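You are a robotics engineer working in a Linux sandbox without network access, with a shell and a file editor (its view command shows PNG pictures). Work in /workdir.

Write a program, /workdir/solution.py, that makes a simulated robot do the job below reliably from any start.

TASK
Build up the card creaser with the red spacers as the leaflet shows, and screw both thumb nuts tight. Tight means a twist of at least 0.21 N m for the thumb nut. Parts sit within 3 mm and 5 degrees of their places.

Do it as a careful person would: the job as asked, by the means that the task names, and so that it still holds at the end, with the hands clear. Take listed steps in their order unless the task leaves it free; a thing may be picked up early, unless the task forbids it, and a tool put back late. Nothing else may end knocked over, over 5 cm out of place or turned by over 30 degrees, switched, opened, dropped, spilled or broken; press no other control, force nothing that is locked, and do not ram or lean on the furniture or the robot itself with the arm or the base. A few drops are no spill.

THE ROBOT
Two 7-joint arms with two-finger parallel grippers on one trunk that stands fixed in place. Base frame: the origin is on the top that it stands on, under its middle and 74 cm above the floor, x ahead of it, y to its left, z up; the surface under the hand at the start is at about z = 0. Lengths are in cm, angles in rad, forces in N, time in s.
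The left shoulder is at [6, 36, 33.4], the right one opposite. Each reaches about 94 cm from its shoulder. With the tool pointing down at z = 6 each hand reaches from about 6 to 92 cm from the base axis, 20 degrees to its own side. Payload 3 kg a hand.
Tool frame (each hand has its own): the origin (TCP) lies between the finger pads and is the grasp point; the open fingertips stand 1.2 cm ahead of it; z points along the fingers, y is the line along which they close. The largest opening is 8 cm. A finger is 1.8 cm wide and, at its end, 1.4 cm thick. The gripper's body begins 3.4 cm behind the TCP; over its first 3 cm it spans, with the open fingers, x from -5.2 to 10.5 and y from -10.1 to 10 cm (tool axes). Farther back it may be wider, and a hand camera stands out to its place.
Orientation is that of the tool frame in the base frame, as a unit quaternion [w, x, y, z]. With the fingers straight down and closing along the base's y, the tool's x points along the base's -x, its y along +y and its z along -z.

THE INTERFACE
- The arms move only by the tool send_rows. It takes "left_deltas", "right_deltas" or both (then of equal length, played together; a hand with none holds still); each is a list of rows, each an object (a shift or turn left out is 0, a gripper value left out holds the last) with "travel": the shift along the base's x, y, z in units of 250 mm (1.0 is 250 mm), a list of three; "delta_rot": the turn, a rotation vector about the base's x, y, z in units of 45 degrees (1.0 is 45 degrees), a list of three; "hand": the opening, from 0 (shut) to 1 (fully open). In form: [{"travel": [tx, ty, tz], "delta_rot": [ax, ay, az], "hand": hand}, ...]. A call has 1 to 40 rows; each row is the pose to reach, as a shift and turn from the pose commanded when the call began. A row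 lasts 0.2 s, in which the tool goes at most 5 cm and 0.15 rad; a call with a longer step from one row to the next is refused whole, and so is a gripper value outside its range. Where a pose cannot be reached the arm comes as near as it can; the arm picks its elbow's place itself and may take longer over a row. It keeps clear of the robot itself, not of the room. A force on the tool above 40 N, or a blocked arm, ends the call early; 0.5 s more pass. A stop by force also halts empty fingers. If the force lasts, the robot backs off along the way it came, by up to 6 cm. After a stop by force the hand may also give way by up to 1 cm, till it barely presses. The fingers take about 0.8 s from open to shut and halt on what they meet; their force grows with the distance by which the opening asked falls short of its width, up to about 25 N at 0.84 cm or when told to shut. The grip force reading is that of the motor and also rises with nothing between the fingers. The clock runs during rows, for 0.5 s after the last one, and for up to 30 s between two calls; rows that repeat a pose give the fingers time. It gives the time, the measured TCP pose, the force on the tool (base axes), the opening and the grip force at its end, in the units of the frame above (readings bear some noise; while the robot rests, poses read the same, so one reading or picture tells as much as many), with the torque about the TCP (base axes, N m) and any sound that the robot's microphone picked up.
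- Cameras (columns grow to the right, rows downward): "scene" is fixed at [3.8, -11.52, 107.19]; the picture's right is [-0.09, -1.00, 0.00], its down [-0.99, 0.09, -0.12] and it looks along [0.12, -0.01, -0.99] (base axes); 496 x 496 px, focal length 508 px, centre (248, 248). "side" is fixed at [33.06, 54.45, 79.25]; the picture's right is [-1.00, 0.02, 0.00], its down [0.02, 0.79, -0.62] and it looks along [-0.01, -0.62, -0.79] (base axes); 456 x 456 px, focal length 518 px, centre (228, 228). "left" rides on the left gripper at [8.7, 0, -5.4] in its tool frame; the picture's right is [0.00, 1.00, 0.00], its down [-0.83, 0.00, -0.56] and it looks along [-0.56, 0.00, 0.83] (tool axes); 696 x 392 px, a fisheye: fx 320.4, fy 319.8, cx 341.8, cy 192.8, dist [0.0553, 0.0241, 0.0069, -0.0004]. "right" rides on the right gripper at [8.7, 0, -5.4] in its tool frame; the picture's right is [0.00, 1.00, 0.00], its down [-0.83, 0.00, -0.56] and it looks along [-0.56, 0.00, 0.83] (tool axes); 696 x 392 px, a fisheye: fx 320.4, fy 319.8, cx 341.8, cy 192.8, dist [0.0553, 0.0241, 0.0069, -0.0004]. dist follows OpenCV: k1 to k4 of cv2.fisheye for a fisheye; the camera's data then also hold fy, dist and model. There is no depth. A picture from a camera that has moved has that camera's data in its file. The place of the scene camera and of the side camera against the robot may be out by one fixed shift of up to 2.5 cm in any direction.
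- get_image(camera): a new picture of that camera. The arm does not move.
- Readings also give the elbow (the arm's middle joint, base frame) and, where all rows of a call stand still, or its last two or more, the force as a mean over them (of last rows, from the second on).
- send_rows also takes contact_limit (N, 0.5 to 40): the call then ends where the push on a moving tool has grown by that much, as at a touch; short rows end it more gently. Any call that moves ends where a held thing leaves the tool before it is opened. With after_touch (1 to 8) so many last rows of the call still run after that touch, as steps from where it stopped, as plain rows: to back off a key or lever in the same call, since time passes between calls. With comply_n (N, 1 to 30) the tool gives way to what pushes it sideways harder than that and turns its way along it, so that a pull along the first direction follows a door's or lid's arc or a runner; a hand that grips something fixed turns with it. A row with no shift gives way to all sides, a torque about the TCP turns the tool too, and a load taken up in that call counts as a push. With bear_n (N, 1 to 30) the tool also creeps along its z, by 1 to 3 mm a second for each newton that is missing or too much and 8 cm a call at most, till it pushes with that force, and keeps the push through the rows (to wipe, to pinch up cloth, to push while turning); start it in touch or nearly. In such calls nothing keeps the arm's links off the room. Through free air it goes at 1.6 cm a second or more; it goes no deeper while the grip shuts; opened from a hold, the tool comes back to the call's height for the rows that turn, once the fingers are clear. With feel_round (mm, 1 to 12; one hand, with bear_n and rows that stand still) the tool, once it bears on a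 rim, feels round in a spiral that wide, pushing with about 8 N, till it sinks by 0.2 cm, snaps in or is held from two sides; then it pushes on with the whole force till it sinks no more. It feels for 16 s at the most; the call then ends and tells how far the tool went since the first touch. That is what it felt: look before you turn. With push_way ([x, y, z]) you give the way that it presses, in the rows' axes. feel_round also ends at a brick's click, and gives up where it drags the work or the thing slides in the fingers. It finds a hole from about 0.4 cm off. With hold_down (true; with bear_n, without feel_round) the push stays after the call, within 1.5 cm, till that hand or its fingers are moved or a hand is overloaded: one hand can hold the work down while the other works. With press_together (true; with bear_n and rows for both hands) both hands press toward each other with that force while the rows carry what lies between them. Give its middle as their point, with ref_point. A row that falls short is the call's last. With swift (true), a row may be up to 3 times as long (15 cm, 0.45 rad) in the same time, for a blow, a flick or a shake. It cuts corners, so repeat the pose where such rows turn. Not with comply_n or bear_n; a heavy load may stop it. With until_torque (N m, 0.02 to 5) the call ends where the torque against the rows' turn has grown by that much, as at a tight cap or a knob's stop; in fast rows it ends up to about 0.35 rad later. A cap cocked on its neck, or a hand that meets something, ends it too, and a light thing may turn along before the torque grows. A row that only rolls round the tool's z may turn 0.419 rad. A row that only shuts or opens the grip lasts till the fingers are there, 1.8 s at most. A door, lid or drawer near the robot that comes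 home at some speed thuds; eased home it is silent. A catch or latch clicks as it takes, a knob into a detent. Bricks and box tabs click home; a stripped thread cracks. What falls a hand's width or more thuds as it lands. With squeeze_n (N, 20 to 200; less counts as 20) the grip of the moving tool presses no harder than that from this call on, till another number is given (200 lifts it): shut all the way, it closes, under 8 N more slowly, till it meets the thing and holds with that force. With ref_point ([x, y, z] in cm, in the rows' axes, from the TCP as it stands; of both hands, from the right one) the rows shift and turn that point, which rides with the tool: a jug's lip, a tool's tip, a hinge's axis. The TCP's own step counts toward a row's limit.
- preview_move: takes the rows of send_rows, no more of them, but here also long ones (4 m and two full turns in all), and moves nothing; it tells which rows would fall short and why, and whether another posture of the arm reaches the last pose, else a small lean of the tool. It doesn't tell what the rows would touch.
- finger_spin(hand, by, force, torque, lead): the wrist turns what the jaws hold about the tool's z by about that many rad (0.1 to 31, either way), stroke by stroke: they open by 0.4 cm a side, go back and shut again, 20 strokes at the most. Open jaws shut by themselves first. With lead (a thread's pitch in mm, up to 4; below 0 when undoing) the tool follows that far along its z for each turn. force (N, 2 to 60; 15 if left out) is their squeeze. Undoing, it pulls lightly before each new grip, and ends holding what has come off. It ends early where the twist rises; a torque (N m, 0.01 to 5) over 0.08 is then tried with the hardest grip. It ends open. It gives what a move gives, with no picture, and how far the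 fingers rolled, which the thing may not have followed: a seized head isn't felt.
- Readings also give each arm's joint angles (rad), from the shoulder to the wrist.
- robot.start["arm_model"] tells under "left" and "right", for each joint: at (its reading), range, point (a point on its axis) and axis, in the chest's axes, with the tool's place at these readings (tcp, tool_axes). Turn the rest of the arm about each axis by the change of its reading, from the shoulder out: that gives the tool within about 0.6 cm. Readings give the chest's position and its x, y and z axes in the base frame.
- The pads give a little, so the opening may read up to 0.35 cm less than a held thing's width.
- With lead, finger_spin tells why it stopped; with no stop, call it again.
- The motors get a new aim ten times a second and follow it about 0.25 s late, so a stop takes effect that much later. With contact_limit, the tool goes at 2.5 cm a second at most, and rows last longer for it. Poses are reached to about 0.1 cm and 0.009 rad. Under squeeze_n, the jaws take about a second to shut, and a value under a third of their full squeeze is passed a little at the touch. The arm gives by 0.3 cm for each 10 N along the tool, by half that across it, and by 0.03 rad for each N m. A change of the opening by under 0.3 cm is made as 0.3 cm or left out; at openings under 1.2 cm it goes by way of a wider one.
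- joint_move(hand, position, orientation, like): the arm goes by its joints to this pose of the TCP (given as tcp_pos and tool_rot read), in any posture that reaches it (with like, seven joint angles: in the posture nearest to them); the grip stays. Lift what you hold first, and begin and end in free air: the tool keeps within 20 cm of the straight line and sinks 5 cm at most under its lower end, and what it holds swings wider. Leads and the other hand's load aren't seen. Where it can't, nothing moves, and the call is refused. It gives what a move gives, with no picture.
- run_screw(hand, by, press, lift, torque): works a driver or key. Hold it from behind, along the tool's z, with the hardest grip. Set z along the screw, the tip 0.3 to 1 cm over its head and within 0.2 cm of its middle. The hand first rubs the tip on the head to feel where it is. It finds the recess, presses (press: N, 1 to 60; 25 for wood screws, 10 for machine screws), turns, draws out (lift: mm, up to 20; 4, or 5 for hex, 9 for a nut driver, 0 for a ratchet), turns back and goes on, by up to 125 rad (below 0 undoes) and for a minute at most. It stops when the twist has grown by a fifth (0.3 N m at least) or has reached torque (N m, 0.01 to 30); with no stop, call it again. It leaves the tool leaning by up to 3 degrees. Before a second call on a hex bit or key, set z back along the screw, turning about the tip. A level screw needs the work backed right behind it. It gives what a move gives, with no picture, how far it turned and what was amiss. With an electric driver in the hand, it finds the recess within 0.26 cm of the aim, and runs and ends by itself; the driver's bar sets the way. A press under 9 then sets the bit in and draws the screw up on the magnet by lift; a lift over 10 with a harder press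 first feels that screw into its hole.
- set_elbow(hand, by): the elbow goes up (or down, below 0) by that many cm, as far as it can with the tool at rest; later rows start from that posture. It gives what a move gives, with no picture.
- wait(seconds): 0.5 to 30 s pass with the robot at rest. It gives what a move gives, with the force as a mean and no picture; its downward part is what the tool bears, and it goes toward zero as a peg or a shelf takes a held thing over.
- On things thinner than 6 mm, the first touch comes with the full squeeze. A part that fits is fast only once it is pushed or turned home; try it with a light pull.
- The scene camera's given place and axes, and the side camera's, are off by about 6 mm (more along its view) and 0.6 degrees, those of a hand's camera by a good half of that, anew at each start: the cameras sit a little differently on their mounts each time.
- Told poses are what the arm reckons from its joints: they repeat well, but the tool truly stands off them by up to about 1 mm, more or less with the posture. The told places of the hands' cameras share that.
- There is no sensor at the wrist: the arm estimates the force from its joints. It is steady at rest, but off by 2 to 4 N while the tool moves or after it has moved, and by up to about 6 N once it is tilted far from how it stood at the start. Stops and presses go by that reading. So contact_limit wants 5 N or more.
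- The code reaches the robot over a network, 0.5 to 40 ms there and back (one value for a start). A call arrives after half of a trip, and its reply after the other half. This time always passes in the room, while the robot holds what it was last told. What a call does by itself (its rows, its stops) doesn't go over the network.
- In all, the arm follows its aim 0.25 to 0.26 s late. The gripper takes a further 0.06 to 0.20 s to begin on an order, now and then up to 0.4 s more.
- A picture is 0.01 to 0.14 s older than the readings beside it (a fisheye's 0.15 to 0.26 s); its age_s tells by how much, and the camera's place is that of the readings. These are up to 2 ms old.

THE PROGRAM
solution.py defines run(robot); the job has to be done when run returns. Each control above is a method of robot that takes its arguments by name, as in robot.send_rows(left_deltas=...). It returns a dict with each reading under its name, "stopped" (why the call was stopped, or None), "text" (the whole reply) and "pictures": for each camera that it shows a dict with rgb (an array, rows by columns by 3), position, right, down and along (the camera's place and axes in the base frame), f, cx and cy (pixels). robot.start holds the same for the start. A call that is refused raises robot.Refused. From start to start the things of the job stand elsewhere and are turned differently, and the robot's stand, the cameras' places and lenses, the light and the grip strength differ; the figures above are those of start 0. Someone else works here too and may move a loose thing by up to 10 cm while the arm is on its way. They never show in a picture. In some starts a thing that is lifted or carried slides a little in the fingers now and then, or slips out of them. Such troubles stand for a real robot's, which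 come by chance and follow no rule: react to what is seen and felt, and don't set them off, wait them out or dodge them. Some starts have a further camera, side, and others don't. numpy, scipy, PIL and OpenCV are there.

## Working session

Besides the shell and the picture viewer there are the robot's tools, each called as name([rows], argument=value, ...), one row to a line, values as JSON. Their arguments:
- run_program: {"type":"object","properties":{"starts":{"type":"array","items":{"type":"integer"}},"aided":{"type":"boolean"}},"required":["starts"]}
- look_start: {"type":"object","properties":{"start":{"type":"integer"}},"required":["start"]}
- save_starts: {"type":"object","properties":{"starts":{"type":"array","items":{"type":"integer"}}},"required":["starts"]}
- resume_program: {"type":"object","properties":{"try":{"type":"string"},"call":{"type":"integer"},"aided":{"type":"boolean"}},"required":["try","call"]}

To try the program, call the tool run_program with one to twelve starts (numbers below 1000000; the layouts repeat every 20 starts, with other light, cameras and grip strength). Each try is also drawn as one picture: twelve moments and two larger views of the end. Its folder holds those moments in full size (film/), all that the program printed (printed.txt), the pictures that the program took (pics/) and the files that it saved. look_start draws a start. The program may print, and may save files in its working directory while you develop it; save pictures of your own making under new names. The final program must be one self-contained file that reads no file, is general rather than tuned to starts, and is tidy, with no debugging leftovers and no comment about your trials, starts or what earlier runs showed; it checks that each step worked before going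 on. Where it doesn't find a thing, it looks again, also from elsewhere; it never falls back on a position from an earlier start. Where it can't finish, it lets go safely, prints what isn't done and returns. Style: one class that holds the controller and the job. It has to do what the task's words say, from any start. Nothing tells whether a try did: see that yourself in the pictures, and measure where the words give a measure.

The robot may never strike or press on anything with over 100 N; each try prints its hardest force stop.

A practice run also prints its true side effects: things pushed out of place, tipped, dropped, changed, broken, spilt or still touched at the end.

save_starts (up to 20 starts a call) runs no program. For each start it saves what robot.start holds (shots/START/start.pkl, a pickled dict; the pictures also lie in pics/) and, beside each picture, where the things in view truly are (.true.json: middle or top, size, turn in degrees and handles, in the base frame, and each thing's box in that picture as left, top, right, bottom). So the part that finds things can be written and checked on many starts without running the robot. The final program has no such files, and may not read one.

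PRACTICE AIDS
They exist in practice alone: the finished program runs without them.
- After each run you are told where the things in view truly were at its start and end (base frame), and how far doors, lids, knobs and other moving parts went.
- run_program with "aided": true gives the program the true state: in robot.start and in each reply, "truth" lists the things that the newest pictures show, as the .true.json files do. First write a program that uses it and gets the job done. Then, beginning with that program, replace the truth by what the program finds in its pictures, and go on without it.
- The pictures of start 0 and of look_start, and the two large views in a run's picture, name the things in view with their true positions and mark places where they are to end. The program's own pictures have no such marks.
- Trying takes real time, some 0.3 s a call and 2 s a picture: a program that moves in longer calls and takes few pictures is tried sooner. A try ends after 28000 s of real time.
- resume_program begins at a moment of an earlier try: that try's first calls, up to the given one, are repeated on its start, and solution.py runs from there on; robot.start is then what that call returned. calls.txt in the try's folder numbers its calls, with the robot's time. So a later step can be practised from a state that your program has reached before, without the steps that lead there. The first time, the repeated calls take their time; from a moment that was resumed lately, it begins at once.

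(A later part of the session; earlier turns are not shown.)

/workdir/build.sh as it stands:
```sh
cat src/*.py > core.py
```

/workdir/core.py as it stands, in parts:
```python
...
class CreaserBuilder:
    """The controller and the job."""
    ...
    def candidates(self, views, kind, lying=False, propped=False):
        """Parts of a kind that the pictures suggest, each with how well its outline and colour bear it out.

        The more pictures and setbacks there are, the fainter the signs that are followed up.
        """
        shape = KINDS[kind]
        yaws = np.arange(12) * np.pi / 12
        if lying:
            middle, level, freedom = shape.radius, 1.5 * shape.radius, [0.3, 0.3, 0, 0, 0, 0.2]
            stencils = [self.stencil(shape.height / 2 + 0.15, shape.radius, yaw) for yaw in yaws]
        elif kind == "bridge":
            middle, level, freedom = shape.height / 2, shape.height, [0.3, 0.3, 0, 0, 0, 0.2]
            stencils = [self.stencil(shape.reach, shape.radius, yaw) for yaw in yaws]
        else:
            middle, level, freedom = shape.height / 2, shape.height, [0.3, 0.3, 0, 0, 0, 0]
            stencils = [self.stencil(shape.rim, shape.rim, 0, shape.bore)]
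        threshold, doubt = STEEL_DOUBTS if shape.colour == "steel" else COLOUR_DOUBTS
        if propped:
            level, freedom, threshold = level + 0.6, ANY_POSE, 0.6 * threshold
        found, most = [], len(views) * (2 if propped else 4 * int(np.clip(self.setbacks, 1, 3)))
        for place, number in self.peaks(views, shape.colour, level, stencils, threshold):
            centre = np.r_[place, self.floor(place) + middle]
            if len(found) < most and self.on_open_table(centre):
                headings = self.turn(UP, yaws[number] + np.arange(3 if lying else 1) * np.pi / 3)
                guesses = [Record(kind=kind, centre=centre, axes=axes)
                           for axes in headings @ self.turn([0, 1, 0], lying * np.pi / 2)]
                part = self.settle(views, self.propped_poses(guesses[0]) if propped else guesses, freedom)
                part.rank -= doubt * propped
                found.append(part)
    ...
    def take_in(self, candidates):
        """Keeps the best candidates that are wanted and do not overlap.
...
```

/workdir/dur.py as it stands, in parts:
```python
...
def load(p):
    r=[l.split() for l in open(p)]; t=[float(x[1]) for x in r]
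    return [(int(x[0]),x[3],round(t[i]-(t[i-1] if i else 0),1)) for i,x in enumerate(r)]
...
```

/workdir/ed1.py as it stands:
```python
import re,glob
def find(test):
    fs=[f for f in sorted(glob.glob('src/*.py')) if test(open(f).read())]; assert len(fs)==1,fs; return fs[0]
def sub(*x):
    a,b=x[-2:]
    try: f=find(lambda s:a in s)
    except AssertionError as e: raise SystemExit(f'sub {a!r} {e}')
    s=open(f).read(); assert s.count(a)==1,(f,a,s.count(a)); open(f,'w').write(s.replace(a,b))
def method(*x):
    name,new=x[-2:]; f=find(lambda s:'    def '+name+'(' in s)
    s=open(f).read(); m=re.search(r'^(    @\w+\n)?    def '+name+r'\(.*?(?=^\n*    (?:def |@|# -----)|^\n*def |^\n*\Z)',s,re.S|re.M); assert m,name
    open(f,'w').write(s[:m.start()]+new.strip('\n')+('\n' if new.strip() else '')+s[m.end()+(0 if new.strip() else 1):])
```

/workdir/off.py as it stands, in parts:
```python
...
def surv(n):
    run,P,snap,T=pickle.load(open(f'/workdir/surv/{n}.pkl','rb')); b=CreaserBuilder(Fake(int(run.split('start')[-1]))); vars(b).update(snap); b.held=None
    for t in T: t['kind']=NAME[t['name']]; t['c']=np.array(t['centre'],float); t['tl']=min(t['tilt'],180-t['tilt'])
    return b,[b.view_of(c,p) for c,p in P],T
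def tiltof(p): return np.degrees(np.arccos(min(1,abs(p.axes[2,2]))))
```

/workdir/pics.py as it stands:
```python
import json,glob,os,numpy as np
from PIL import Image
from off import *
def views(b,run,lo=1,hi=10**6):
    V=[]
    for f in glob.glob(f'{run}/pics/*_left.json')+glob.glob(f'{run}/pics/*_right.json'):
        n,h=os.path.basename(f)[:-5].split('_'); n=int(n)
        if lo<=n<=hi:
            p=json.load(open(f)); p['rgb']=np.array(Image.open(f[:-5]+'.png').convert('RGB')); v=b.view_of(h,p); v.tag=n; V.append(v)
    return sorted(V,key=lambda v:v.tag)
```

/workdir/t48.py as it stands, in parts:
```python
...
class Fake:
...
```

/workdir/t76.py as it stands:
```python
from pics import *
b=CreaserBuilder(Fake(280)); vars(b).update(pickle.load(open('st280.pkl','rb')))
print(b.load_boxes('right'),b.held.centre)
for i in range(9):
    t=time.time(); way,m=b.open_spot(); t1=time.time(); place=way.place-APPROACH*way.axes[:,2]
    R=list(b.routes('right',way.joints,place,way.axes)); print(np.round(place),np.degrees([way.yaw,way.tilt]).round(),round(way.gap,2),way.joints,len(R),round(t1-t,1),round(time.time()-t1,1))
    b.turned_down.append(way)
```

```bash
cd /workdir && export OMP_NUM_THREADS=1 && cat > ed42.py <<'E'
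from ed1 import *
sub('''        found, most = [], len(views) * (2 if propped else 4 * int(np.clip(self.setbacks, 1, 3)))
''','''        found, most = [], (12 + len(views) * min(self.setbacks, 4)) * (1 if propped else 2)
''')
sub('''The more pictures and setbacks there are, the fainter the signs that are followed up.''','''After each setback, fainter signs are followed up as well.''')
E
python3 ed42.py && sh build.sh && cat > t77.py <<'E'
from pics import *
import sys
run='runs/072_start271'
b=CreaserBuilder(Fake(271)); b.base,b.leaflet,b.mounts=pickle.load(open('cal271.pkl','rb'))
A=views(b,run,505,780); T=np.array([19.6,-18.9,1.4])
for k in range(12*int(sys.argv[1]),len(A)-11,24):
  V=A[k:k+12]
  for sb,W in ((1,V[:6]),(1,V),(3,V)):
    b.setbacks=sb; res=[]; ts=[]
    for lying,propped in product((False,True),(False,True)):
        t=time.time()
        for p in b.candidates(W,'collar',lying,propped): res.append((round(float(p.rank),2),round(float(p.merit),2),np.round(p.centre,1).tolist(),round(tiltof(p))))
        ts.append(round(time.time()-t))
    res=sorted([r for r in res if r[1]>.6],key=lambda r:-r[0]); print(k,sb,len(W),ts,res[:3],'| false',[r for r in res if np.linalg.norm(r[2]-T)>2][:1],flush=True)
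E
(timeout 560 python3 t77.py 0 > o0.txt &) ; timeout 560 python3 t77.py 1 > o1.txt; sleep 5; cat o0.txt o1.txt
```

```text
0 1 6 [1, 14, 11, 16] [(0.63, 0.64, [19.6, -19.0, 1.4], 90), (0.6, 0.76, [20.3, -19.0, 1.0], 72), (0.58, 0.73, [20.2, -19.0, 1.1], 71)] | false [(0.44, 0.61, [-3.7, -3.3, 4.1], 69)]
0 1 12 [5, 36, 18, 25] [(0.65, 0.72, [19.5, -19.1, 1.4], 90), (0.52, 0.72, [20.3, -19.0, 1.0], 71), (0.42, 0.63, [6.4, -27.8, 1.4], 90)] | false [(0.42, 0.63, [6.4, -27.8, 1.4], 90)]
0 3 12 [4, 42, 21, 42] [(0.65, 0.72, [19.5, -19.1, 1.4], 90), (0.57, 0.75, [19.6, -19.2, 1.1], 85), (0.55, 0.71, [19.6, -19.1, 1.2], 87)] | false [(0.42, 0.63, [6.4, -27.8, 1.4], 90)]
24 1 6 [1, 12, 12, 13] [(0.71, 0.75, [19.5, -19.1, 1.4], 90), (0.62, 0.74, [19.6, -19.1, 1.3], 89), (0.61, 0.73, [19.6, -19.1, 1.3], 89)] | false [(0.61, 0.72, [-0.7, -4.6, 1.4], 90)]
24 1 12 [5, 28, 15, 27] [(0.67, 0.76, [19.5, -19.1, 1.4], 90), (0.61, 0.77, [19.6, -19.1, 1.3], 86), (0.58, 0.75, [19.6, -19.2, 1.3], 84)] | false [(0.41, 0.63, [6.4, -27.8, 1.4], 90)]
24 3 12 [7, 68, 31, 57] [(0.67, 0.76, [19.5, -19.1, 1.4], 90), (0.61, 0.77, [19.6, -19.1, 1.3], 86), (0.58, 0.75, [19.6, -19.2, 1.3], 84)] | false [(0.42, 0.7, [29.1, -7.4, 2.0], 84)]
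48 1 6 [1, 13, 15, 18] [(0.7, 0.74, [19.6, -19.0, 1.4], 90), (0.61, 0.74, [19.5, -19.1, 1.3], 90), (0.6, 0.76, [20.2, -18.9, 1.2], 72)] | false [(0.6, 0.68, [0.7, -4.5, 1.4], 90)]
12 1 6 [1, 13, 12, 15] [(0.71, 0.73, [19.6, -19.0, 1.4], 90), (0.64, 0.76, [19.6, -19.1, 1.3], 88), (0.61, 0.76, [20.2, -19.0, 1.1], 72)] | false [(0.45, 0.65, [23.9, 5.6, 1.4], 64)]
12 1 12 [6, 28, 17, 27] [(0.59, 0.75, [19.5, -19.0, 1.4], 89), (0.39, 0.61, [6.6, -27.9, 1.4], 90), (0.39, 0.65, [-4.8, -3.4, 2.9], 79)] | false [(0.39, 0.61, [6.6, -27.9, 1.4], 90)]
12 3 12 [4, 42, 21, 39] [(0.59, 0.75, [19.5, -19.0, 1.4], 89), (0.57, 0.73, [19.6, -19.1, 1.2], 85), (0.39, 0.61, [6.6, -27.9, 1.4], 90)] | false [(0.39, 0.61, [6.6, -27.9, 1.4], 90)]
36 1 6 [1, 12, 10, 13] [(0.68, 0.7, [19.6, -19.0, 1.4], 90), (0.61, 0.72, [19.6, -19.0, 1.3], 88), (0.6, 0.72, [19.7, -19.1, 1.3], 86)] | false [(0.5, 0.62, [-1.1, 4.3, 1.4], 90)]
36 1 12 [4, 27, 15, 20] [(0.63, 0.67, [19.6, -19.1, 1.4], 90), (0.56, 0.71, [19.6, -19.0, 1.4], 90), (0.41, 0.68, [-3.6, -3.0, 3.9], 87)] | false [(0.41, 0.68, [-3.6, -3.0, 3.9], 87)]
36 3 12 [4, 64, 31, 55] [(0.63, 0.67, [19.6, -19.1, 1.4], 90), (0.56, 0.71, [19.6, -19.0, 1.4], 90), (0.41, 0.68, [-3.6, -3.0, 3.9], 87)] | false [(0.41, 0.68, [-3.6, -3.0, 3.9], 87)]
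60 1 6 [2, 14, 12, 15] [(0.68, 0.72, [19.6, -19.0, 1.4], 90), (0.64, 0.83, [20.2, -19.0, 1.0], 73), (0.54, 0.61, [-0.9, 4.4, 1.4], 90)] | false [(0.54, 0.61, [-0.9, 4.4, 1.4], 90)]
```

```bash
cd /workdir && export OMP_NUM_THREADS=1 && python3 t76.py && cat > t78.py <<'E'
from off import *
import sys
N=len(glob.glob('surv/*.pkl')); k=int(sys.argv[1])
for n in range(k,N,2):
    try: b,V,T=surv(n)
    except Exception as e: continue
    T=[t for t in T if t['kind']=='collar']
    if not T or b.leaflet is None: continue
    out=[]
    for sb in (0,2):
        b.setbacks=sb; C=[p for l,pr in product((False,True),(False,True)) for p in b.candidates(V,'collar',l,pr)]
        b.parts=[]; b.phantoms=[]; b.wanted=lambda kind:len(T); b.take_in(C)
        out.append([(round(float(p.rank),2),round(float(min(np.linalg.norm(p.centre-t['c']) for t in T)),1)) for p in b.parts])
    print(n,len(V),len(T),[round(t['tl']) for t in T],out,'!!' if any(d>.5 for r,d in out[1]) or len(out[1])<len(T) else '',flush=True)
E
(nohup python3 t78.py 0 > r0.txt 2>&1 &); (nohup python3 t78.py 1 > r1.txt 2>&1 &); cp core.py final8.py; cp final8.py solution.py; rm -rf src_final8; cp -r src src_final8; python3 -m pyflakes solution.py 2>/dev/null; awk 'length>120' solution.py | wc -l
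```

```text
[array([-2.02,  0.53, -1.53,  1.45, -0.09,  2.69])] [-0.75 -0.05  1.29]
[ 38. -40.   6.] [150.  51.] 0.83 [ 0.04  0.11  0.    2.95 -2.54  0.82 -0.06] 2 8.8 0.8
[ 40. -46.   6.] [210.  51.] 1.57 [-0.52  0.19  0.    2.8   1.98  0.82  0.18] 1 10.0 0.6
[ 40. -40.   6.] [150.  51.] 0.98 [ 0.03  0.14  0.    2.9  -2.54  0.8  -0.08] 2 10.2 0.7
[ 38. -50.   6.] [210.  51.] 0.92 [-0.67  0.2   0.    2.78  1.82  0.84  0.2 ] 1 9.9 0.5
[ 38. -42.   6.] [210.  51.] 0.79 [-0.43  0.14  0.    2.89  2.11  0.83  0.12] 1 10.8 0.6
[ 36. -48.   6.] [210.  51.] 0.6 [-0.67  0.16  0.    2.86  1.85  0.85  0.15] 1 14.5 0.6
[ 39. -39.   6.] [90. 51.] 1.28 [ 0.24  0.26  0.    2.67 -1.17  0.96 -0.25] 1 20.5 0.4
[ 38. -44.   6.] [210.  51.] 0.36 [-0.5   0.15  0.    2.87  2.03  0.83  0.14] 1 19.7 0.7
[38. 12.  6.] [210.  51.] 0.33 [ 1.01  0.51  0.    2.19 -2.34  0.53 -0.41] 1 18.8 0.7
0
```

run_program(starts=[271,300,301,302,303,304,305,306,307,308,309,311])

```text
start 271: the program ran to its end; ended at 1512 s after 835 calls; force stops 0; side effects: none; picture: runs/075_start271/film.png
truly, at the start (base frame, cm): steel collar middle [36.8, 5.3, 0.6], turned 71.0 degrees; creasing wheel middle [5.9, 14.2, 0.8], turned -52.0 degrees; long spacer middle [32.4, 19.4, 2.4], turned -1.0 degrees; creasing wheel middle [35.7, -4.4, 0.8], turned 109.0 degrees; steel collar middle [10.9, 2.1, 0.6], turned -26.0 degrees; steel collar middle [12.9, -4.9, 0.6], turned 96.0 degrees; rubber roller middle [27.5, -24.8, 0.8], turned -136.0 degrees; long spacer middle [17.3, -15.8, 2.4], turned 104.0 degrees; rubber roller middle [37.6, -17.2, 0.8], turned 37.0 degrees; steel collar middle [14.0, -23.3, 0.6], turned 11.0 degrees; shaft bridge middle [9.8, -12.6, 0.5], turned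 134.0 degrees; thumb nut middle [36.6, 34.8, 0.9], turned -138.0 degrees; thumb nut middle [16.7, 11.0, 0.9], turned -165.0 degrees; creaser leaflet middle [55.9, -2.7, 13.3], turned -89.0 degrees
truly, at the end (base frame, cm): steel collar middle [23.5, -0.2, 11.2], turned -152.0 degrees; creasing wheel middle [23.5, -0.2, 9.8], turned -128.0 degrees; long spacer middle [23.5, -5.8, 6.6], turned -48.0 degrees; creasing wheel middle [23.5, -0.2, 3.4], turned 80.0 degrees; steel collar middle [23.5, -5.8, 2.0], turned 24.0 degrees; steel collar middle [23.5, -0.2, 2.0], turned 44.0 degrees; rubber roller middle [23.5, -5.9, 9.8], turned -122.0 degrees; long spacer middle [23.5, -0.1, 6.6], turned 104.0 degrees; rubber roller middle [23.5, -5.8, 3.4], turned -23.0 degrees; steel collar middle [23.5, -5.8, 11.2], turned 26.0 degrees; shaft bridge middle [23.5, -3.0, 12.4], turned 90.0 degrees; thumb nut middle [23.5, -5.8, 13.8], turned 108.0 degrees; thumb nut middle [23.5, -0.1, 13.8], turned 97.0 degrees
Setback: the collar slipped out of the fingers.
Setback: the collar slipped out of the fingers.
Setback: the spacer slipped out of the fingers.
The creaser is built and both nuts are tight.

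start 300: the program ran to its end; ended at 1203 s after 665 calls; force stops 0; side effects: none; picture: runs/075_start300/film.png
truly, at the start (base frame, cm): steel collar middle [15.7, 0.8, 0.6], turned 99.0 degrees; creasing wheel middle [17.5, 22.4, 0.8], turned 59.0 degrees; long spacer middle [38.2, 26.4, 2.4], turned -80.0 degrees; creasing wheel middle [32.6, 14.7, 0.8], turned -110.0 degrees; steel collar middle [33.4, -7.4, 0.6], turned 88.0 degrees; steel collar middle [25.2, 13.5, 0.6], turned 100.0 degrees; rubber roller middle [40.4, -9.9, 0.8], turned -103.0 degrees; long spacer middle [29.6, -45.7, 2.4], turned 34.0 degrees; rubber roller middle [30.6, -14.4, 0.8], turned 89.0 degrees; steel collar middle [9.5, -24.1, 0.6], turned -140.0 degrees; shaft bridge middle [35.4, -23.8, 0.5], turned 29.0 degrees; thumb nut middle [13.7, -14.2, 0.9], turned -8.0 degrees; thumb nut middle [33.0, -36.5, 0.9], turned -2.0 degrees; creaser leaflet middle [57.3, -10.5, 13.3], turned -90.0 degrees; short spacer middle [25.0, -35.0, 1.6], turned -90.0 degrees
truly, at the end (base frame, cm): steel collar middle [23.5, -5.8, 2.0], turned -96.0 degrees; creasing wheel middle [23.5, -0.2, 9.8], turned 29.0 degrees; long spacer middle [23.5, -0.1, 6.6], turned -80.0 degrees; creasing wheel middle [23.5, -0.1, 3.4], turned -108.0 degrees; steel collar middle [23.5, -0.1, 11.2], turned 71.0 degrees; steel collar middle [23.5, -0.1, 2.0], turned 85.0 degrees; rubber roller middle [23.5, -5.9, 9.8], turned -44.0 degrees; long spacer middle [23.5, -5.8, 6.6], turned -146.0 degrees; rubber roller middle [23.5, -5.8, 3.4], turned 176.0 degrees; steel collar middle [23.5, -5.9, 11.2], turned 48.0 degrees; shaft bridge middle [23.5, -3.0, 12.4], turned 90.0 degrees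; thumb nut middle [23.5, -0.1, 13.8], turned -93.0 degrees; thumb nut middle [23.5, -5.8, 13.8], turned -72.0 degrees
Setback: the collar is not between the fingers.
The creaser is built and both nuts are tight.

start 301: the program ran to its end; ended at 1127 s after 620 calls; force stops 0; side effects: none; picture: runs/075_start301/film.png
truly, at the start (base frame, cm): steel collar middle [31.4, 37.9, 0.6], turned 99.0 degrees; creasing wheel middle [6.9, 12.4, 0.8], turned -142.0 degrees; long spacer middle [26.6, 27.3, 2.4], turned -90.0 degrees; creasing wheel middle [44.9, 43.6, 0.8], turned -177.0 degrees; steel collar middle [30.4, 21.7, 0.6], turned 65.0 degrees; steel collar middle [11.8, -18.0, 0.6], turned 159.0 degrees; rubber roller middle [32.6, -29.4, 0.8], turned -173.0 degrees; long spacer middle [24.4, -14.3, 2.4], turned 86.0 degrees; rubber roller middle [37.4, -0.4, 0.8], turned -109.0 degrees; steel collar middle [37.6, 25.9, 0.6], turned -167.0 degrees; shaft bridge middle [38.6, 12.1, 0.5], turned 113.0 degrees; thumb nut middle [47.0, 26.3, 0.9], turned 103.0 degrees; thumb nut middle [21.3, -8.1, 0.9], turned -55.0 degrees; creaser leaflet middle [58.4, -3.4, 13.3], turned -87.0 degrees; short spacer middle [25.0, 39.0, 1.6], turned -90.0 degrees
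truly, at the end (base frame, cm): steel collar middle [23.5, 4.1, 11.2], turned 144.0 degrees; creasing wheel middle [23.5, 9.9, 9.8], turned -142.0 degrees; long spacer middle [23.5, 4.1, 6.6], turned -60.0 degrees; creasing wheel middle [23.5, 9.8, 3.4], turned -117.0 degrees; steel collar middle [23.5, 9.9, 2.0], turned 169.0 degrees; steel collar middle [23.5, 9.9, 11.2], turned -141.0 degrees; rubber roller middle [23.5, 4.1, 9.8], turned 172.0 degrees; long spacer middle [23.5, 9.9, 6.6], turned 103.0 degrees; rubber roller middle [23.5, 4.2, 3.4], turned -110.0 degrees; steel collar middle [23.5, 4.2, 2.0], turned 165.0 degrees; shaft bridge middle [23.5, 7.0, 12.4], turned 90.0 degrees; thumb nut middle [23.5, 4.1, 13.8], turned -35.0 degrees; thumb nut middle [23.5, 9.8, 13.8], turned -142.0 degrees
The creaser is built and both nuts are tight.

start 302: the program ran to its end; ended at 1507 s after 1023 calls; force stops 0; side effects: none; picture: runs/075_start302/film.png
truly, at the start (base frame, cm): steel collar middle [14.0, 25.5, 0.6], turned -2.0 degrees; creasing wheel middle [24.6, 36.1, 0.8], turned -89.0 degrees; long spacer middle [9.6, 16.6, 2.4], turned 30.0 degrees; creasing wheel middle [33.7, 12.0, 0.8], turned -99.0 degrees; steel collar middle [31.9, 32.8, 0.6], turned 162.0 degrees; steel collar middle [10.9, 9.8, 0.6], turned 177.0 degrees; rubber roller middle [35.7, -18.4, 0.8], turned -170.0 degrees; long spacer middle [39.3, -28.4, 2.4], turned -113.0 degrees; rubber roller middle [11.4, -12.3, 0.8], turned -103.0 degrees; steel collar middle [36.2, -41.8, 0.6], turned 82.0 degrees; shaft bridge middle [24.4, 18.9, 0.5], turned -75.0 degrees; thumb nut middle [28.5, -15.3, 0.9], turned 134.0 degrees; thumb nut middle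 [16.7, -22.4, 0.9], turned -21.0 degrees; creaser leaflet middle [56.2, -9.7, 13.3], turned -102.0 degrees; short spacer middle [25.0, -35.0, 1.6], turned -90.0 degrees
truly, at the end (base frame, cm): steel collar middle [23.5, -0.1, 11.2], turned -30.0 degrees; creasing wheel middle [23.5, -0.1, 9.8], turned 91.0 degrees; long spacer middle [23.5, -5.8, 6.6], turned 165.0 degrees; creasing wheel middle [23.5, -0.2, 3.4], turned -99.0 degrees; steel collar middle [23.5, -0.1, 2.0], turned 147.0 degrees; steel collar middle [23.5, -5.8, 11.2], turned -43.0 degrees; rubber roller middle [23.5, -5.8, 3.4], turned 139.0 degrees; long spacer middle [23.5, -0.2, 6.6], turned 173.0 degrees; rubber roller middle [23.5, -5.9, 9.8], turned -13.0 degrees; steel collar middle [23.5, -5.8, 2.0], turned -44.0 degrees; shaft bridge middle [23.5, -3.0, 12.4], turned -90.0 degrees; thumb nut middle [23.5, -0.1, 13.8], turned 50.0 degrees; thumb nut middle [23.5, -5.9, 13.8], turned -109.0 degrees
Setback: the collar is not between the fingers.
Setback: the spacer slipped out of the fingers.
Setback: the collar slipped out of the fingers.
The creaser is built and both nuts are tight.

start 303: the program ran to its end; ended at 1279 s after 713 calls; force stops 0; side effects: none; picture: runs/075_start303/film.png
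truly, at the start (base frame, cm): steel collar middle [41.3, 19.4, 0.6], turned -127.0 degrees; creasing wheel middle [27.6, 32.1, 0.8], turned 101.0 degrees; long spacer middle [36.0, 33.4, 2.4], turned -144.0 degrees; creasing wheel middle [7.7, 13.4, 0.8], turned 117.0 degrees; steel collar middle [30.7, 15.4, 0.6], turned 135.0 degrees; steel collar middle [12.9, 6.1, 0.6], turned -104.0 degrees; rubber roller middle [41.7, -9.9, 0.8], turned -161.0 degrees; long spacer middle [31.6, -24.6, 2.4], turned -59.0 degrees; rubber roller middle [42.8, -22.6, 0.8], turned -51.0 degrees; steel collar middle [32.1, -11.8, 0.6], turned 39.0 degrees; shaft bridge middle [42.1, 1.7, 0.5], turned -63.0 degrees; thumb nut middle [28.6, -1.9, 0.9], turned -93.0 degrees; thumb nut middle [31.5, 23.9, 0.9], turned 13.0 degrees; creaser leaflet middle [58.7, 12.9, 13.3], turned -92.0 degrees; short spacer middle [25.0, 39.0, 1.6], turned -90.0 degrees
truly, at the end (base frame, cm): steel collar middle [23.5, 9.9, 11.2], turned -73.0 degrees; creasing wheel middle [23.5, 9.9, 3.4], turned 25.0 degrees; long spacer middle [23.5, 4.2, 6.6], turned -144.0 degrees; creasing wheel middle [23.5, 9.9, 9.8], turned -113.0 degrees; steel collar middle [23.5, 4.2, 11.2], turned 153.0 degrees; steel collar middle [23.5, 9.8, 2.0], turned 128.0 degrees; rubber roller middle [23.5, 4.2, 3.4], turned -133.0 degrees; long spacer middle [23.5, 9.9, 6.6], turned -29.0 degrees; rubber roller middle [23.5, 4.2, 9.8], turned -52.0 degrees; steel collar middle [23.5, 4.2, 2.0], turned 39.0 degrees; shaft bridge middle [23.6, 7.0, 12.4], turned -90.0 degrees; thumb nut middle [23.5, 4.2, 13.8], turned 123.0 degrees; thumb nut middle [23.5, 9.9, 13.8], turned -113.0 degrees
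Setback: the collar slipped out of the fingers.
The creaser is built and both nuts are tight.

start 304: the program ran to its end; ended at 1376 s after 964 calls; force stops 0; side effects: none; picture: runs/075_start304/film.png
truly, at the start (base frame, cm): steel collar middle [29.0, -31.4, 0.6], turned 141.0 degrees; creasing wheel middle [35.0, -0.3, 0.8], turned 175.0 degrees; long spacer middle [23.6, 12.2, 2.4], turned -92.0 degrees; creasing wheel middle [23.2, 27.0, 0.8], turned -29.0 degrees; steel collar middle [46.4, 20.1, 0.6], turned -54.0 degrees; steel collar middle [29.5, -25.1, 0.6], turned -76.0 degrees; rubber roller middle [7.4, -19.3, 0.8], turned -79.0 degrees; long spacer middle [33.4, -43.1, 2.4], turned 23.0 degrees; rubber roller middle [17.3, -28.8, 0.8], turned -8.0 degrees; steel collar middle [14.0, -4.8, 0.6], turned 123.0 degrees; shaft bridge middle [48.6, -40.2, 0.5], turned -44.0 degrees; thumb nut middle [40.0, -25.3, 0.9], turned -5.0 degrees; thumb nut middle [32.2, 9.0, 0.9], turned 46.0 degrees; creaser leaflet middle [57.4, -10.8, 13.3], turned -89.0 degrees; short spacer middle [25.0, -45.0, 1.6], turned -90.0 degrees
truly, at the end (base frame, cm): steel collar middle [23.5, -10.2, 11.2], turned 140.0 degrees; creasing wheel middle [23.5, -10.2, 3.4], turned 174.0 degrees; long spacer middle [23.5, -10.1, 6.6], turned -75.0 degrees; creasing wheel middle [23.5, -10.2, 9.8], turned 31.0 degrees; steel collar middle [23.5, -15.9, 2.0], turned -127.0 degrees; steel collar middle [23.5, -10.2, 2.0], turned -70.0 degrees; rubber roller middle [23.5, -15.8, 9.8], turned -108.0 degrees; long spacer middle [23.5, -15.9, 6.6], turned 142.0 degrees; rubber roller middle [23.5, -15.8, 3.4], turned -128.0 degrees; steel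 collar middle [23.5, -15.8, 11.2], turned 46.0 degrees; shaft bridge middle [23.5, -12.9, 12.4], turned 90.0 degrees; thumb nut middle [23.5, -15.8, 13.8], turned -176.0 degrees; thumb nut middle [23.5, -10.1, 13.8], turned -62.0 degrees
Setback: the roller is no longer where it was.
Setback: the collar slipped out of the fingers.
The creaser is built and both nuts are tight.

start 305: the program ran to its end; ended at 1546 s after 829 calls; force stops 0; side effects: none; picture: runs/075_start305/film.png
truly, at the start (base frame, cm): steel collar middle [29.7, 8.5, 0.6], turned -47.0 degrees; creasing wheel middle [11.3, 5.5, 0.8], turned 179.0 degrees; long spacer middle [38.8, 28.8, 2.4], turned 48.0 degrees; creasing wheel middle [32.1, 31.4, 0.8], turned 177.0 degrees; steel collar middle [32.8, 3.1, 0.6], turned 173.0 degrees; steel collar middle [23.8, -20.5, 0.6], turned -41.0 degrees; rubber roller middle [32.3, -29.3, 0.8], turned -72.0 degrees; long spacer middle [22.2, -29.2, 2.4], turned 98.0 degrees; rubber roller middle [47.4, -32.4, 0.8], turned 121.0 degrees; steel collar middle [30.5, -5.3, 0.6], turned -132.0 degrees; shaft bridge middle [33.2, -16.5, 0.5], turned -75.0 degrees; thumb nut middle [41.9, -2.0, 0.9], turned -176.0 degrees; thumb nut middle [15.0, -19.7, 0.9], turned 105.0 degrees; creaser leaflet middle [57.2, 1.2, 13.3], turned -87.0 degrees; short spacer middle [25.0, -35.0, 1.6], turned -90.0 degrees
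truly, at the end (base frame, cm): steel collar middle [23.5, -5.9, 11.2], turned -39.0 degrees; creasing wheel middle [23.5, -0.1, 9.8], turned -169.0 degrees; long spacer middle [23.5, -0.2, 6.6], turned -106.0 degrees; creasing wheel middle [23.5, -0.2, 3.4], turned -116.0 degrees; steel collar middle [23.5, -0.2, 11.2], turned -13.0 degrees; rubber roller middle [23.5, -5.8, 3.4], turned -31.0 degrees; long spacer middle [23.5, -5.9, 6.6], turned 9.0 degrees; rubber roller middle [23.5, -5.9, 9.8], turned 166.0 degrees; shaft bridge middle [23.5, -3.0, 12.4], turned -90.0 degrees; thumb nut middle [23.5, -0.1, 13.8], turned 167.0 degrees; thumb nut middle [23.5, -5.8, 13.8], turned -59.0 degrees
Setback: the spacer slipped out of the fingers.
Setback: the spacer slipped out of the fingers.
Setback: the wheel slipped out of the fingers.
Setback: the roller slipped out of the fingers.
Setback: the collar slipped out of the fingers.
The creaser is built and both nuts are tight.

start 306: the program ran to its end; ended at 1038 s after 548 calls; force stops 0; side effects: none; picture: runs/075_start306/film.png
truly, at the start (base frame, cm): steel collar middle [42.9, 9.3, 0.6], turned -168.0 degrees; creasing wheel middle [10.5, 1.2, 0.8], turned 166.0 degrees; long spacer middle [27.3, 23.1, 2.4], turned -35.0 degrees; creasing wheel middle [39.8, 23.6, 0.8], turned 141.0 degrees; steel collar middle [15.9, -16.5, 0.6], turned -104.0 degrees; steel collar middle [32.7, -22.3, 0.6], turned -99.0 degrees; rubber roller middle [26.0, -26.4, 0.8], turned -96.0 degrees; long spacer middle [22.4, -14.1, 2.4], turned 49.0 degrees; rubber roller middle [39.7, -27.5, 0.8], turned -161.0 degrees; steel collar middle [32.2, -15.9, 0.6], turned -160.0 degrees; shaft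 bridge middle [37.3, 3.3, 0.5], turned -176.0 degrees; thumb nut middle [17.9, 18.1, 0.9], turned 1.0 degrees; thumb nut middle [35.9, -43.8, 0.9], turned 119.0 degrees; creaser leaflet middle [58.6, 8.4, 13.3], turned -88.0 degrees; short spacer middle [25.0, -35.0, 1.6], turned -90.0 degrees
truly, at the end (base frame, cm): steel collar middle [23.5, -0.1, 11.2], turned 117.0 degrees; creasing wheel middle [23.5, -0.2, 3.4], turned 113.0 degrees; long spacer middle [23.5, -5.9, 6.6], turned -49.0 degrees; creasing wheel middle [23.5, -0.2, 9.8], turned -174.0 degrees; steel collar middle [23.5, -5.9, 2.0], turned -74.0 degrees; steel collar middle [23.5, -5.9, 11.2], turned -84.0 degrees; rubber roller middle [23.5, -5.8, 9.8], turned -141.0 degrees; long spacer middle [23.5, -0.1, 6.6], turned 93.0 degrees; rubber roller middle [23.5, -5.8, 3.4], turned -161.0 degrees; steel collar middle [23.5, -0.2, 2.0], turned -119.0 degrees; shaft bridge middle [23.5, -3.0, 12.4], turned -90.0 degrees; thumb nut middle [23.5, -0.1, 13.8], turned -106.0 degrees; thumb nut middle [23.5, -5.8, 13.8], turned -152.0 degrees
The creaser is built and both nuts are tight.

start 307: the program ran to its end; ended at 1574 s after 893 calls; force stops 0; side effects: none; picture: runs/075_start307/film.png
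truly, at the start (base frame, cm): steel collar middle [35.2, 0.4, 0.6], turned 132.0 degrees; creasing wheel middle [7.5, 23.0, 0.8], turned 152.0 degrees; long spacer middle [28.5, 34.3, 2.4], turned 3.0 degrees; creasing wheel middle [22.6, 16.7, 0.8], turned 154.0 degrees; steel collar middle [38.2, 25.6, 0.6], turned 30.0 degrees; steel collar middle [37.1, -8.3, 0.6], turned 160.0 degrees; rubber roller middle [5.9, -13.0, 0.8], turned -68.0 degrees; long spacer middle [40.9, -44.5, 2.4], turned 70.0 degrees; rubber roller middle [10.6, -0.3, 0.8], turned 140.0 degrees; steel collar middle [41.9, -17.8, 0.6], turned 115.0 degrees; shaft bridge middle [33.2, -26.0, 0.5], turned 127.0 degrees; thumb nut middle [36.0, -13.8, 0.9], turned -5.0 degrees; thumb nut middle [15.2, -25.4, 0.9], turned 73.0 degrees; creaser leaflet middle [57.0, -7.3, 13.3], turned -89.0 degrees; short spacer middle [25.0, -35.0, 1.6], turned -90.0 degrees
truly, at the end (base frame, cm): steel collar middle [23.5, -0.1, 2.0], turned 101.0 degrees; creasing wheel middle [23.5, -0.1, 9.8], turned -45.0 degrees; long spacer middle [23.5, -5.8, 6.6], turned 19.0 degrees; creasing wheel middle [23.5, -0.2, 3.4], turned 135.0 degrees; steel collar middle [23.5, -5.8, 11.2], turned 22.0 degrees; steel collar middle [23.5, -5.8, 2.0], turned -170.0 degrees; rubber roller middle [23.5, -5.8, 9.8], turned 98.0 degrees; long spacer middle [23.5, -0.2, 6.6], turned 145.0 degrees; rubber roller middle [23.5, -5.8, 3.4], turned -150.0 degrees; steel collar middle [23.5, -0.1, 11.2], turned -170.0 degrees; shaft bridge middle [23.6, -2.9, 12.4], turned -90.0 degrees; thumb nut middle [23.5, -0.2, 13.8], turned -93.0 degrees; thumb nut middle [23.5, -5.9, 13.8], turned 148.0 degrees
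Setback: the wheel slipped out of the fingers.
Setback: the roller slipped out of the fingers.
Setback: the roller does not go on its shaft.
Setback: the spacer slipped out of the fingers.
Setback: the bridge is not between the fingers.
The creaser is built and both nuts are tight.

start 308: the program ran to its end; ended at 1088 s after 591 calls; force stops 0; side effects: none; picture: runs/075_start308/film.png
truly, at the start (base frame, cm): steel collar middle [38.4, -1.4, 0.6], turned 107.0 degrees; creasing wheel middle [23.3, 11.3, 0.8], turned 1.0 degrees; long spacer middle [33.6, 17.5, 2.4], turned 90.0 degrees; creasing wheel middle [11.3, -13.0, 0.8], turned -83.0 degrees; steel collar middle [32.1, -10.9, 0.6], turned -82.0 degrees; steel collar middle [23.1, 1.5, 0.6], turned 34.0 degrees; rubber roller middle [42.4, -43.4, 0.8], turned -173.0 degrees; long spacer middle [32.8, -36.9, 2.4], turned 96.0 degrees; rubber roller middle [32.3, -28.1, 0.8], turned -15.0 degrees; steel collar middle [32.4, -0.2, 0.6], turned -161.0 degrees; shaft bridge middle [20.5, -33.4, 0.5], turned -169.0 degrees; thumb nut middle [44.9, 17.6, 0.9], turned 16.0 degrees; thumb nut middle [16.5, 4.1, 0.9], turned -50.0 degrees; creaser leaflet middle [57.6, -14.5, 13.3], turned -91.0 degrees; short spacer middle [25.0, -45.0, 1.6], turned -90.0 degrees
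truly, at the end (base frame, cm): steel collar middle [23.5, -15.9, 11.2], turned 77.0 degrees; creasing wheel middle [23.5, -10.1, 3.4], turned 31.0 degrees; long spacer middle [23.5, -10.2, 6.6], turned 75.0 degrees; creasing wheel middle [23.5, -10.1, 9.8], turned -98.0 degrees; steel collar middle [23.5, -10.2, 2.0], turned -34.0 degrees; steel collar middle [23.5, -15.8, 2.0], turned 46.0 degrees; rubber roller middle [23.5, -15.8, 9.8], turned 127.0 degrees; long spacer middle [23.5, -15.8, 6.6], turned 97.0 degrees; rubber roller middle [23.5, -15.8, 3.4], turned 13.0 degrees; steel collar middle [23.5, -10.1, 11.2], turned -162.0 degrees; shaft bridge middle [23.4, -13.0, 12.4], turned 90.0 degrees; thumb nut middle [23.5, -15.9, 13.8], turned -114.0 degrees; thumb nut middle [23.5, -10.2, 13.8], turned -116.0 degrees
The creaser is built and both nuts are tight.

start 309: the program ran to its end; ended at 1054 s after 546 calls; force stops 0; side effects: none; picture: runs/075_start309/film.png
truly, at the start (base frame, cm): steel collar middle [29.9, -17.4, 0.6], turned -40.0 degrees; creasing wheel middle [19.9, 17.5, 0.8], turned -87.0 degrees; long spacer middle [20.9, 9.7, 2.4], turned -143.0 degrees; creasing wheel middle [45.8, 32.0, 0.8], turned -175.0 degrees; steel collar middle [32.6, 10.4, 0.6], turned -128.0 degrees; steel collar middle [35.0, -9.1, 0.6], turned 79.0 degrees; rubber roller middle [37.1, -31.5, 0.8], turned 13.0 degrees; long spacer middle [49.6, -32.9, 2.4], turned -20.0 degrees; rubber roller middle [13.2, -16.4, 0.8], turned 96.0 degrees; steel collar middle [14.3, 2.6, 0.6], turned 81.0 degrees; shaft bridge middle [40.4, 21.1, 0.5], turned -135.0 degrees; thumb nut middle [21.5, -28.5, 0.9], turned 68.0 degrees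; thumb nut middle [40.9, -18.2, 0.9], turned 103.0 degrees; creaser leaflet middle [57.0, -5.6, 13.3], turned -92.0 degrees
truly, at the end (base frame, cm): steel collar middle [23.5, -5.8, 11.2], turned -25.0 degrees; creasing wheel middle [23.5, -0.1, 3.4], turned -133.0 degrees; long spacer middle [23.5, -0.1, 6.6], turned 172.0 degrees; creasing wheel middle [23.5, -0.2, 9.8], turned -175.0 degrees; steel collar middle [23.5, -0.1, 11.2], turned -128.0 degrees; steel collar middle [23.5, -5.9, 2.0], turned 79.0 degrees; rubber roller middle [23.5, -5.8, 9.8], turned 28.0 degrees; long spacer middle [23.5, -5.9, 6.6], turned -5.0 degrees; rubber roller middle [23.5, -5.9, 3.4], turned 124.0 degrees; steel collar middle [23.5, -0.2, 2.0], turned 141.0 degrees; shaft bridge middle [23.4, -3.0, 12.4], turned -90.0 degrees; thumb nut middle [23.5, -5.9, 13.8], turned -60.0 degrees; thumb nut middle [23.5, -0.2, 13.8], turned 87.0 degrees
The creaser is built and both nuts are tight.

start 311: the program ran to its end; ended at 1259 s after 725 calls; force stops 0; side effects: none; picture: runs/075_start311/film.png
truly, at the start (base frame, cm): steel collar middle [36.8, 5.3, 0.6], turned 71.0 degrees; creasing wheel middle [5.9, 14.2, 0.8], turned -52.0 degrees; long spacer middle [32.4, 19.4, 2.4], turned -1.0 degrees; creasing wheel middle [35.7, -4.4, 0.8], turned 109.0 degrees; steel collar middle [10.9, 2.1, 0.6], turned -26.0 degrees; steel collar middle [12.9, -4.9, 0.6], turned 96.0 degrees; rubber roller middle [27.5, -24.8, 0.8], turned -136.0 degrees; long spacer middle [17.3, -15.8, 2.4], turned 104.0 degrees; rubber roller middle [37.6, -17.2, 0.8], turned 37.0 degrees; steel collar middle [14.0, -23.3, 0.6], turned 11.0 degrees; shaft bridge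 middle [9.8, -12.6, 0.5], turned 134.0 degrees; thumb nut middle [36.6, 34.8, 0.9], turned -138.0 degrees; thumb nut middle [16.7, 11.0, 0.9], turned -165.0 degrees; creaser leaflet middle [55.9, -2.7, 13.3], turned -89.0 degrees; short spacer middle [25.0, -35.0, 1.6], turned -90.0 degrees
truly, at the end (base frame, cm): steel collar middle [23.5, -5.9, 2.0], turned 31.0 degrees; creasing wheel middle [23.5, -0.2, 9.8], turned 8.0 degrees; long spacer middle [23.5, -5.8, 6.6], turned -16.0 degrees; creasing wheel middle [23.5, -0.2, 3.4], turned 80.0 degrees; steel collar middle [23.5, -0.1, 11.2], turned -26.0 degrees; steel collar middle [23.5, -0.1, 2.0], turned 39.0 degrees; rubber roller middle [23.5, -5.9, 9.8], turned -121.0 degrees; long spacer middle [23.5, -0.1, 6.6], turned 105.0 degrees; rubber roller middle [23.5, -5.9, 3.4], turned -28.0 degrees; steel collar middle [23.5, -5.8, 11.2], turned 12.0 degrees; shaft bridge middle [23.5, -3.0, 12.4], turned 90.0 degrees; thumb nut middle [23.5, -0.1, 13.8], turned 109.0 degrees; thumb nut middle [23.5, -5.8, 13.8], turned 35.0 degrees
Setback: the nut is not between the fingers.
The creaser is built and both nuts are tight.
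```

```bash
cd /workdir; cat r0.txt r1.txt | sort -n; pgrep -f t78.py; for d in runs/075_*; do echo $d $(grep -c slipped $d/printed.txt) $(tail -1 $d/printed.txt); done
```

```text
0 12 4 [0, 0, 0, 0] [[(0.78, 0.0), (0.73, 0.0), (0.68, 0.1), (0.59, 1.1)], [(0.78, 0.0), (0.73, 0.0), (0.68, 0.1), (0.59, 1.1)]] !!
1 12 4 [0, 0, 0, 0] [[(0.71, 0.1), (0.71, 0.1), (0.65, 0.1), (0.6, 1.1)], [(0.71, 0.1), (0.71, 0.1), (0.65, 0.1), (0.6, 1.1)]] !!
2 12 3 [0, 0, 0] [[(0.7, 0.1), (0.7, 0.1), (0.57, 0.1)], [(0.7, 0.1), (0.7, 0.1), (0.57, 0.1)]] 
3 12 3 [0, 0, 35] [[(0.69, 0.0), (0.69, 0.1), (0.64, 0.4)], [(0.69, 0.0), (0.69, 0.1), (0.64, 0.4)]] 
4 6 4 [0, 0, 0, 0] [[(0.84, 0.1), (0.82, 0.0), (0.81, 0.0), (0.68, 0.1)], [(0.84, 0.1), (0.82, 0.0), (0.81, 0.0), (0.68, 0.1)]] 
5 6 4 [0, 0, 0, 0] [[(0.85, 0.1), (0.84, 0.1), (0.66, 0.1)], [(0.85, 0.1), (0.84, 0.1), (0.66, 0.1), (0.45, 6.2)]] !!
6 6 3 [0, 0, 0] [[(0.88, 0.0), (0.81, 0.1), (0.66, 0.1)], [(0.88, 0.0), (0.81, 0.1), (0.66, 0.1)]] 
7 12 2 [0, 0] [[(0.77, 0.1), (0.74, 0.1)], [(0.77, 0.1), (0.74, 0.1)]] 
8 12 2 [0, 0] [[(0.78, 0.1), (0.74, 0.1)], [(0.78, 0.1), (0.74, 0.1)]] 
9 12 2 [0, 0] [[(0.74, 0.1), (0.37, 7.9)], [(0.74, 0.1), (0.44, 24.0)]] !!
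10 12 2 [0, 0] [[(0.77, 0.1), (0.76, 0.1)], [(0.77, 0.1), (0.76, 0.1)]] 
11 12 2 [0, 0] [[(0.79, 0.1), (0.75, 0.1)], [(0.79, 0.1), (0.75, 0.1)]] 
12 6 4 [0, 0, 0, 0] [[(0.86, 0.1), (0.83, 0.2), (0.79, 0.1), (0.78, 0.0)], [(0.86, 0.1), (0.83, 0.2), (0.79, 0.1), (0.78, 0.0)]] 
13 6 4 [0, 0, 0, 0] [[(0.82, 0.1), (0.82, 0.2), (0.8, 0.0), (0.52, 9.6)], [(0.82, 0.1), (0.82, 0.2), (0.8, 0.0), (0.52, 9.6)]] !!
14 6 3 [0, 0, 0] [[(0.89, 0.1), (0.85, 0.2), (0.83, 0.1)], [(0.89, 0.1), (0.85, 0.2), (0.83, 0.1)]] 
15 12 2 [0, 0] [[(0.83, 0.2), (0.82, 0.1)], [(0.83, 0.2), (0.82, 0.1)]] 
16 12 2 [0, 0] [[(0.83, 0.1), (0.82, 0.2)], [(0.83, 0.1), (0.82, 0.2)]] 
18037
18039
runs/075_start271 3 The creaser is built and both nuts are tight.
runs/075_start300 0 The creaser is built and both nuts are tight.
runs/075_start301 0 The creaser is built and both nuts are tight.
runs/075_start302 2 The creaser is built and both nuts are tight.
runs/075_start303 1 The creaser is built and both nuts are tight.
runs/075_start304 1 The creaser is built and both nuts are tight.
runs/075_start305 5 The creaser is built and both nuts are tight.
runs/075_start306 0 The creaser is built and both nuts are tight.
runs/075_start307 3 The creaser is built and both nuts are tight.
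runs/075_start308 0 The creaser is built and both nuts are tight.
runs/075_start309 0 The creaser is built and both nuts are tight.
runs/075_start311 0 The creaser is built and both nuts are tight.
```

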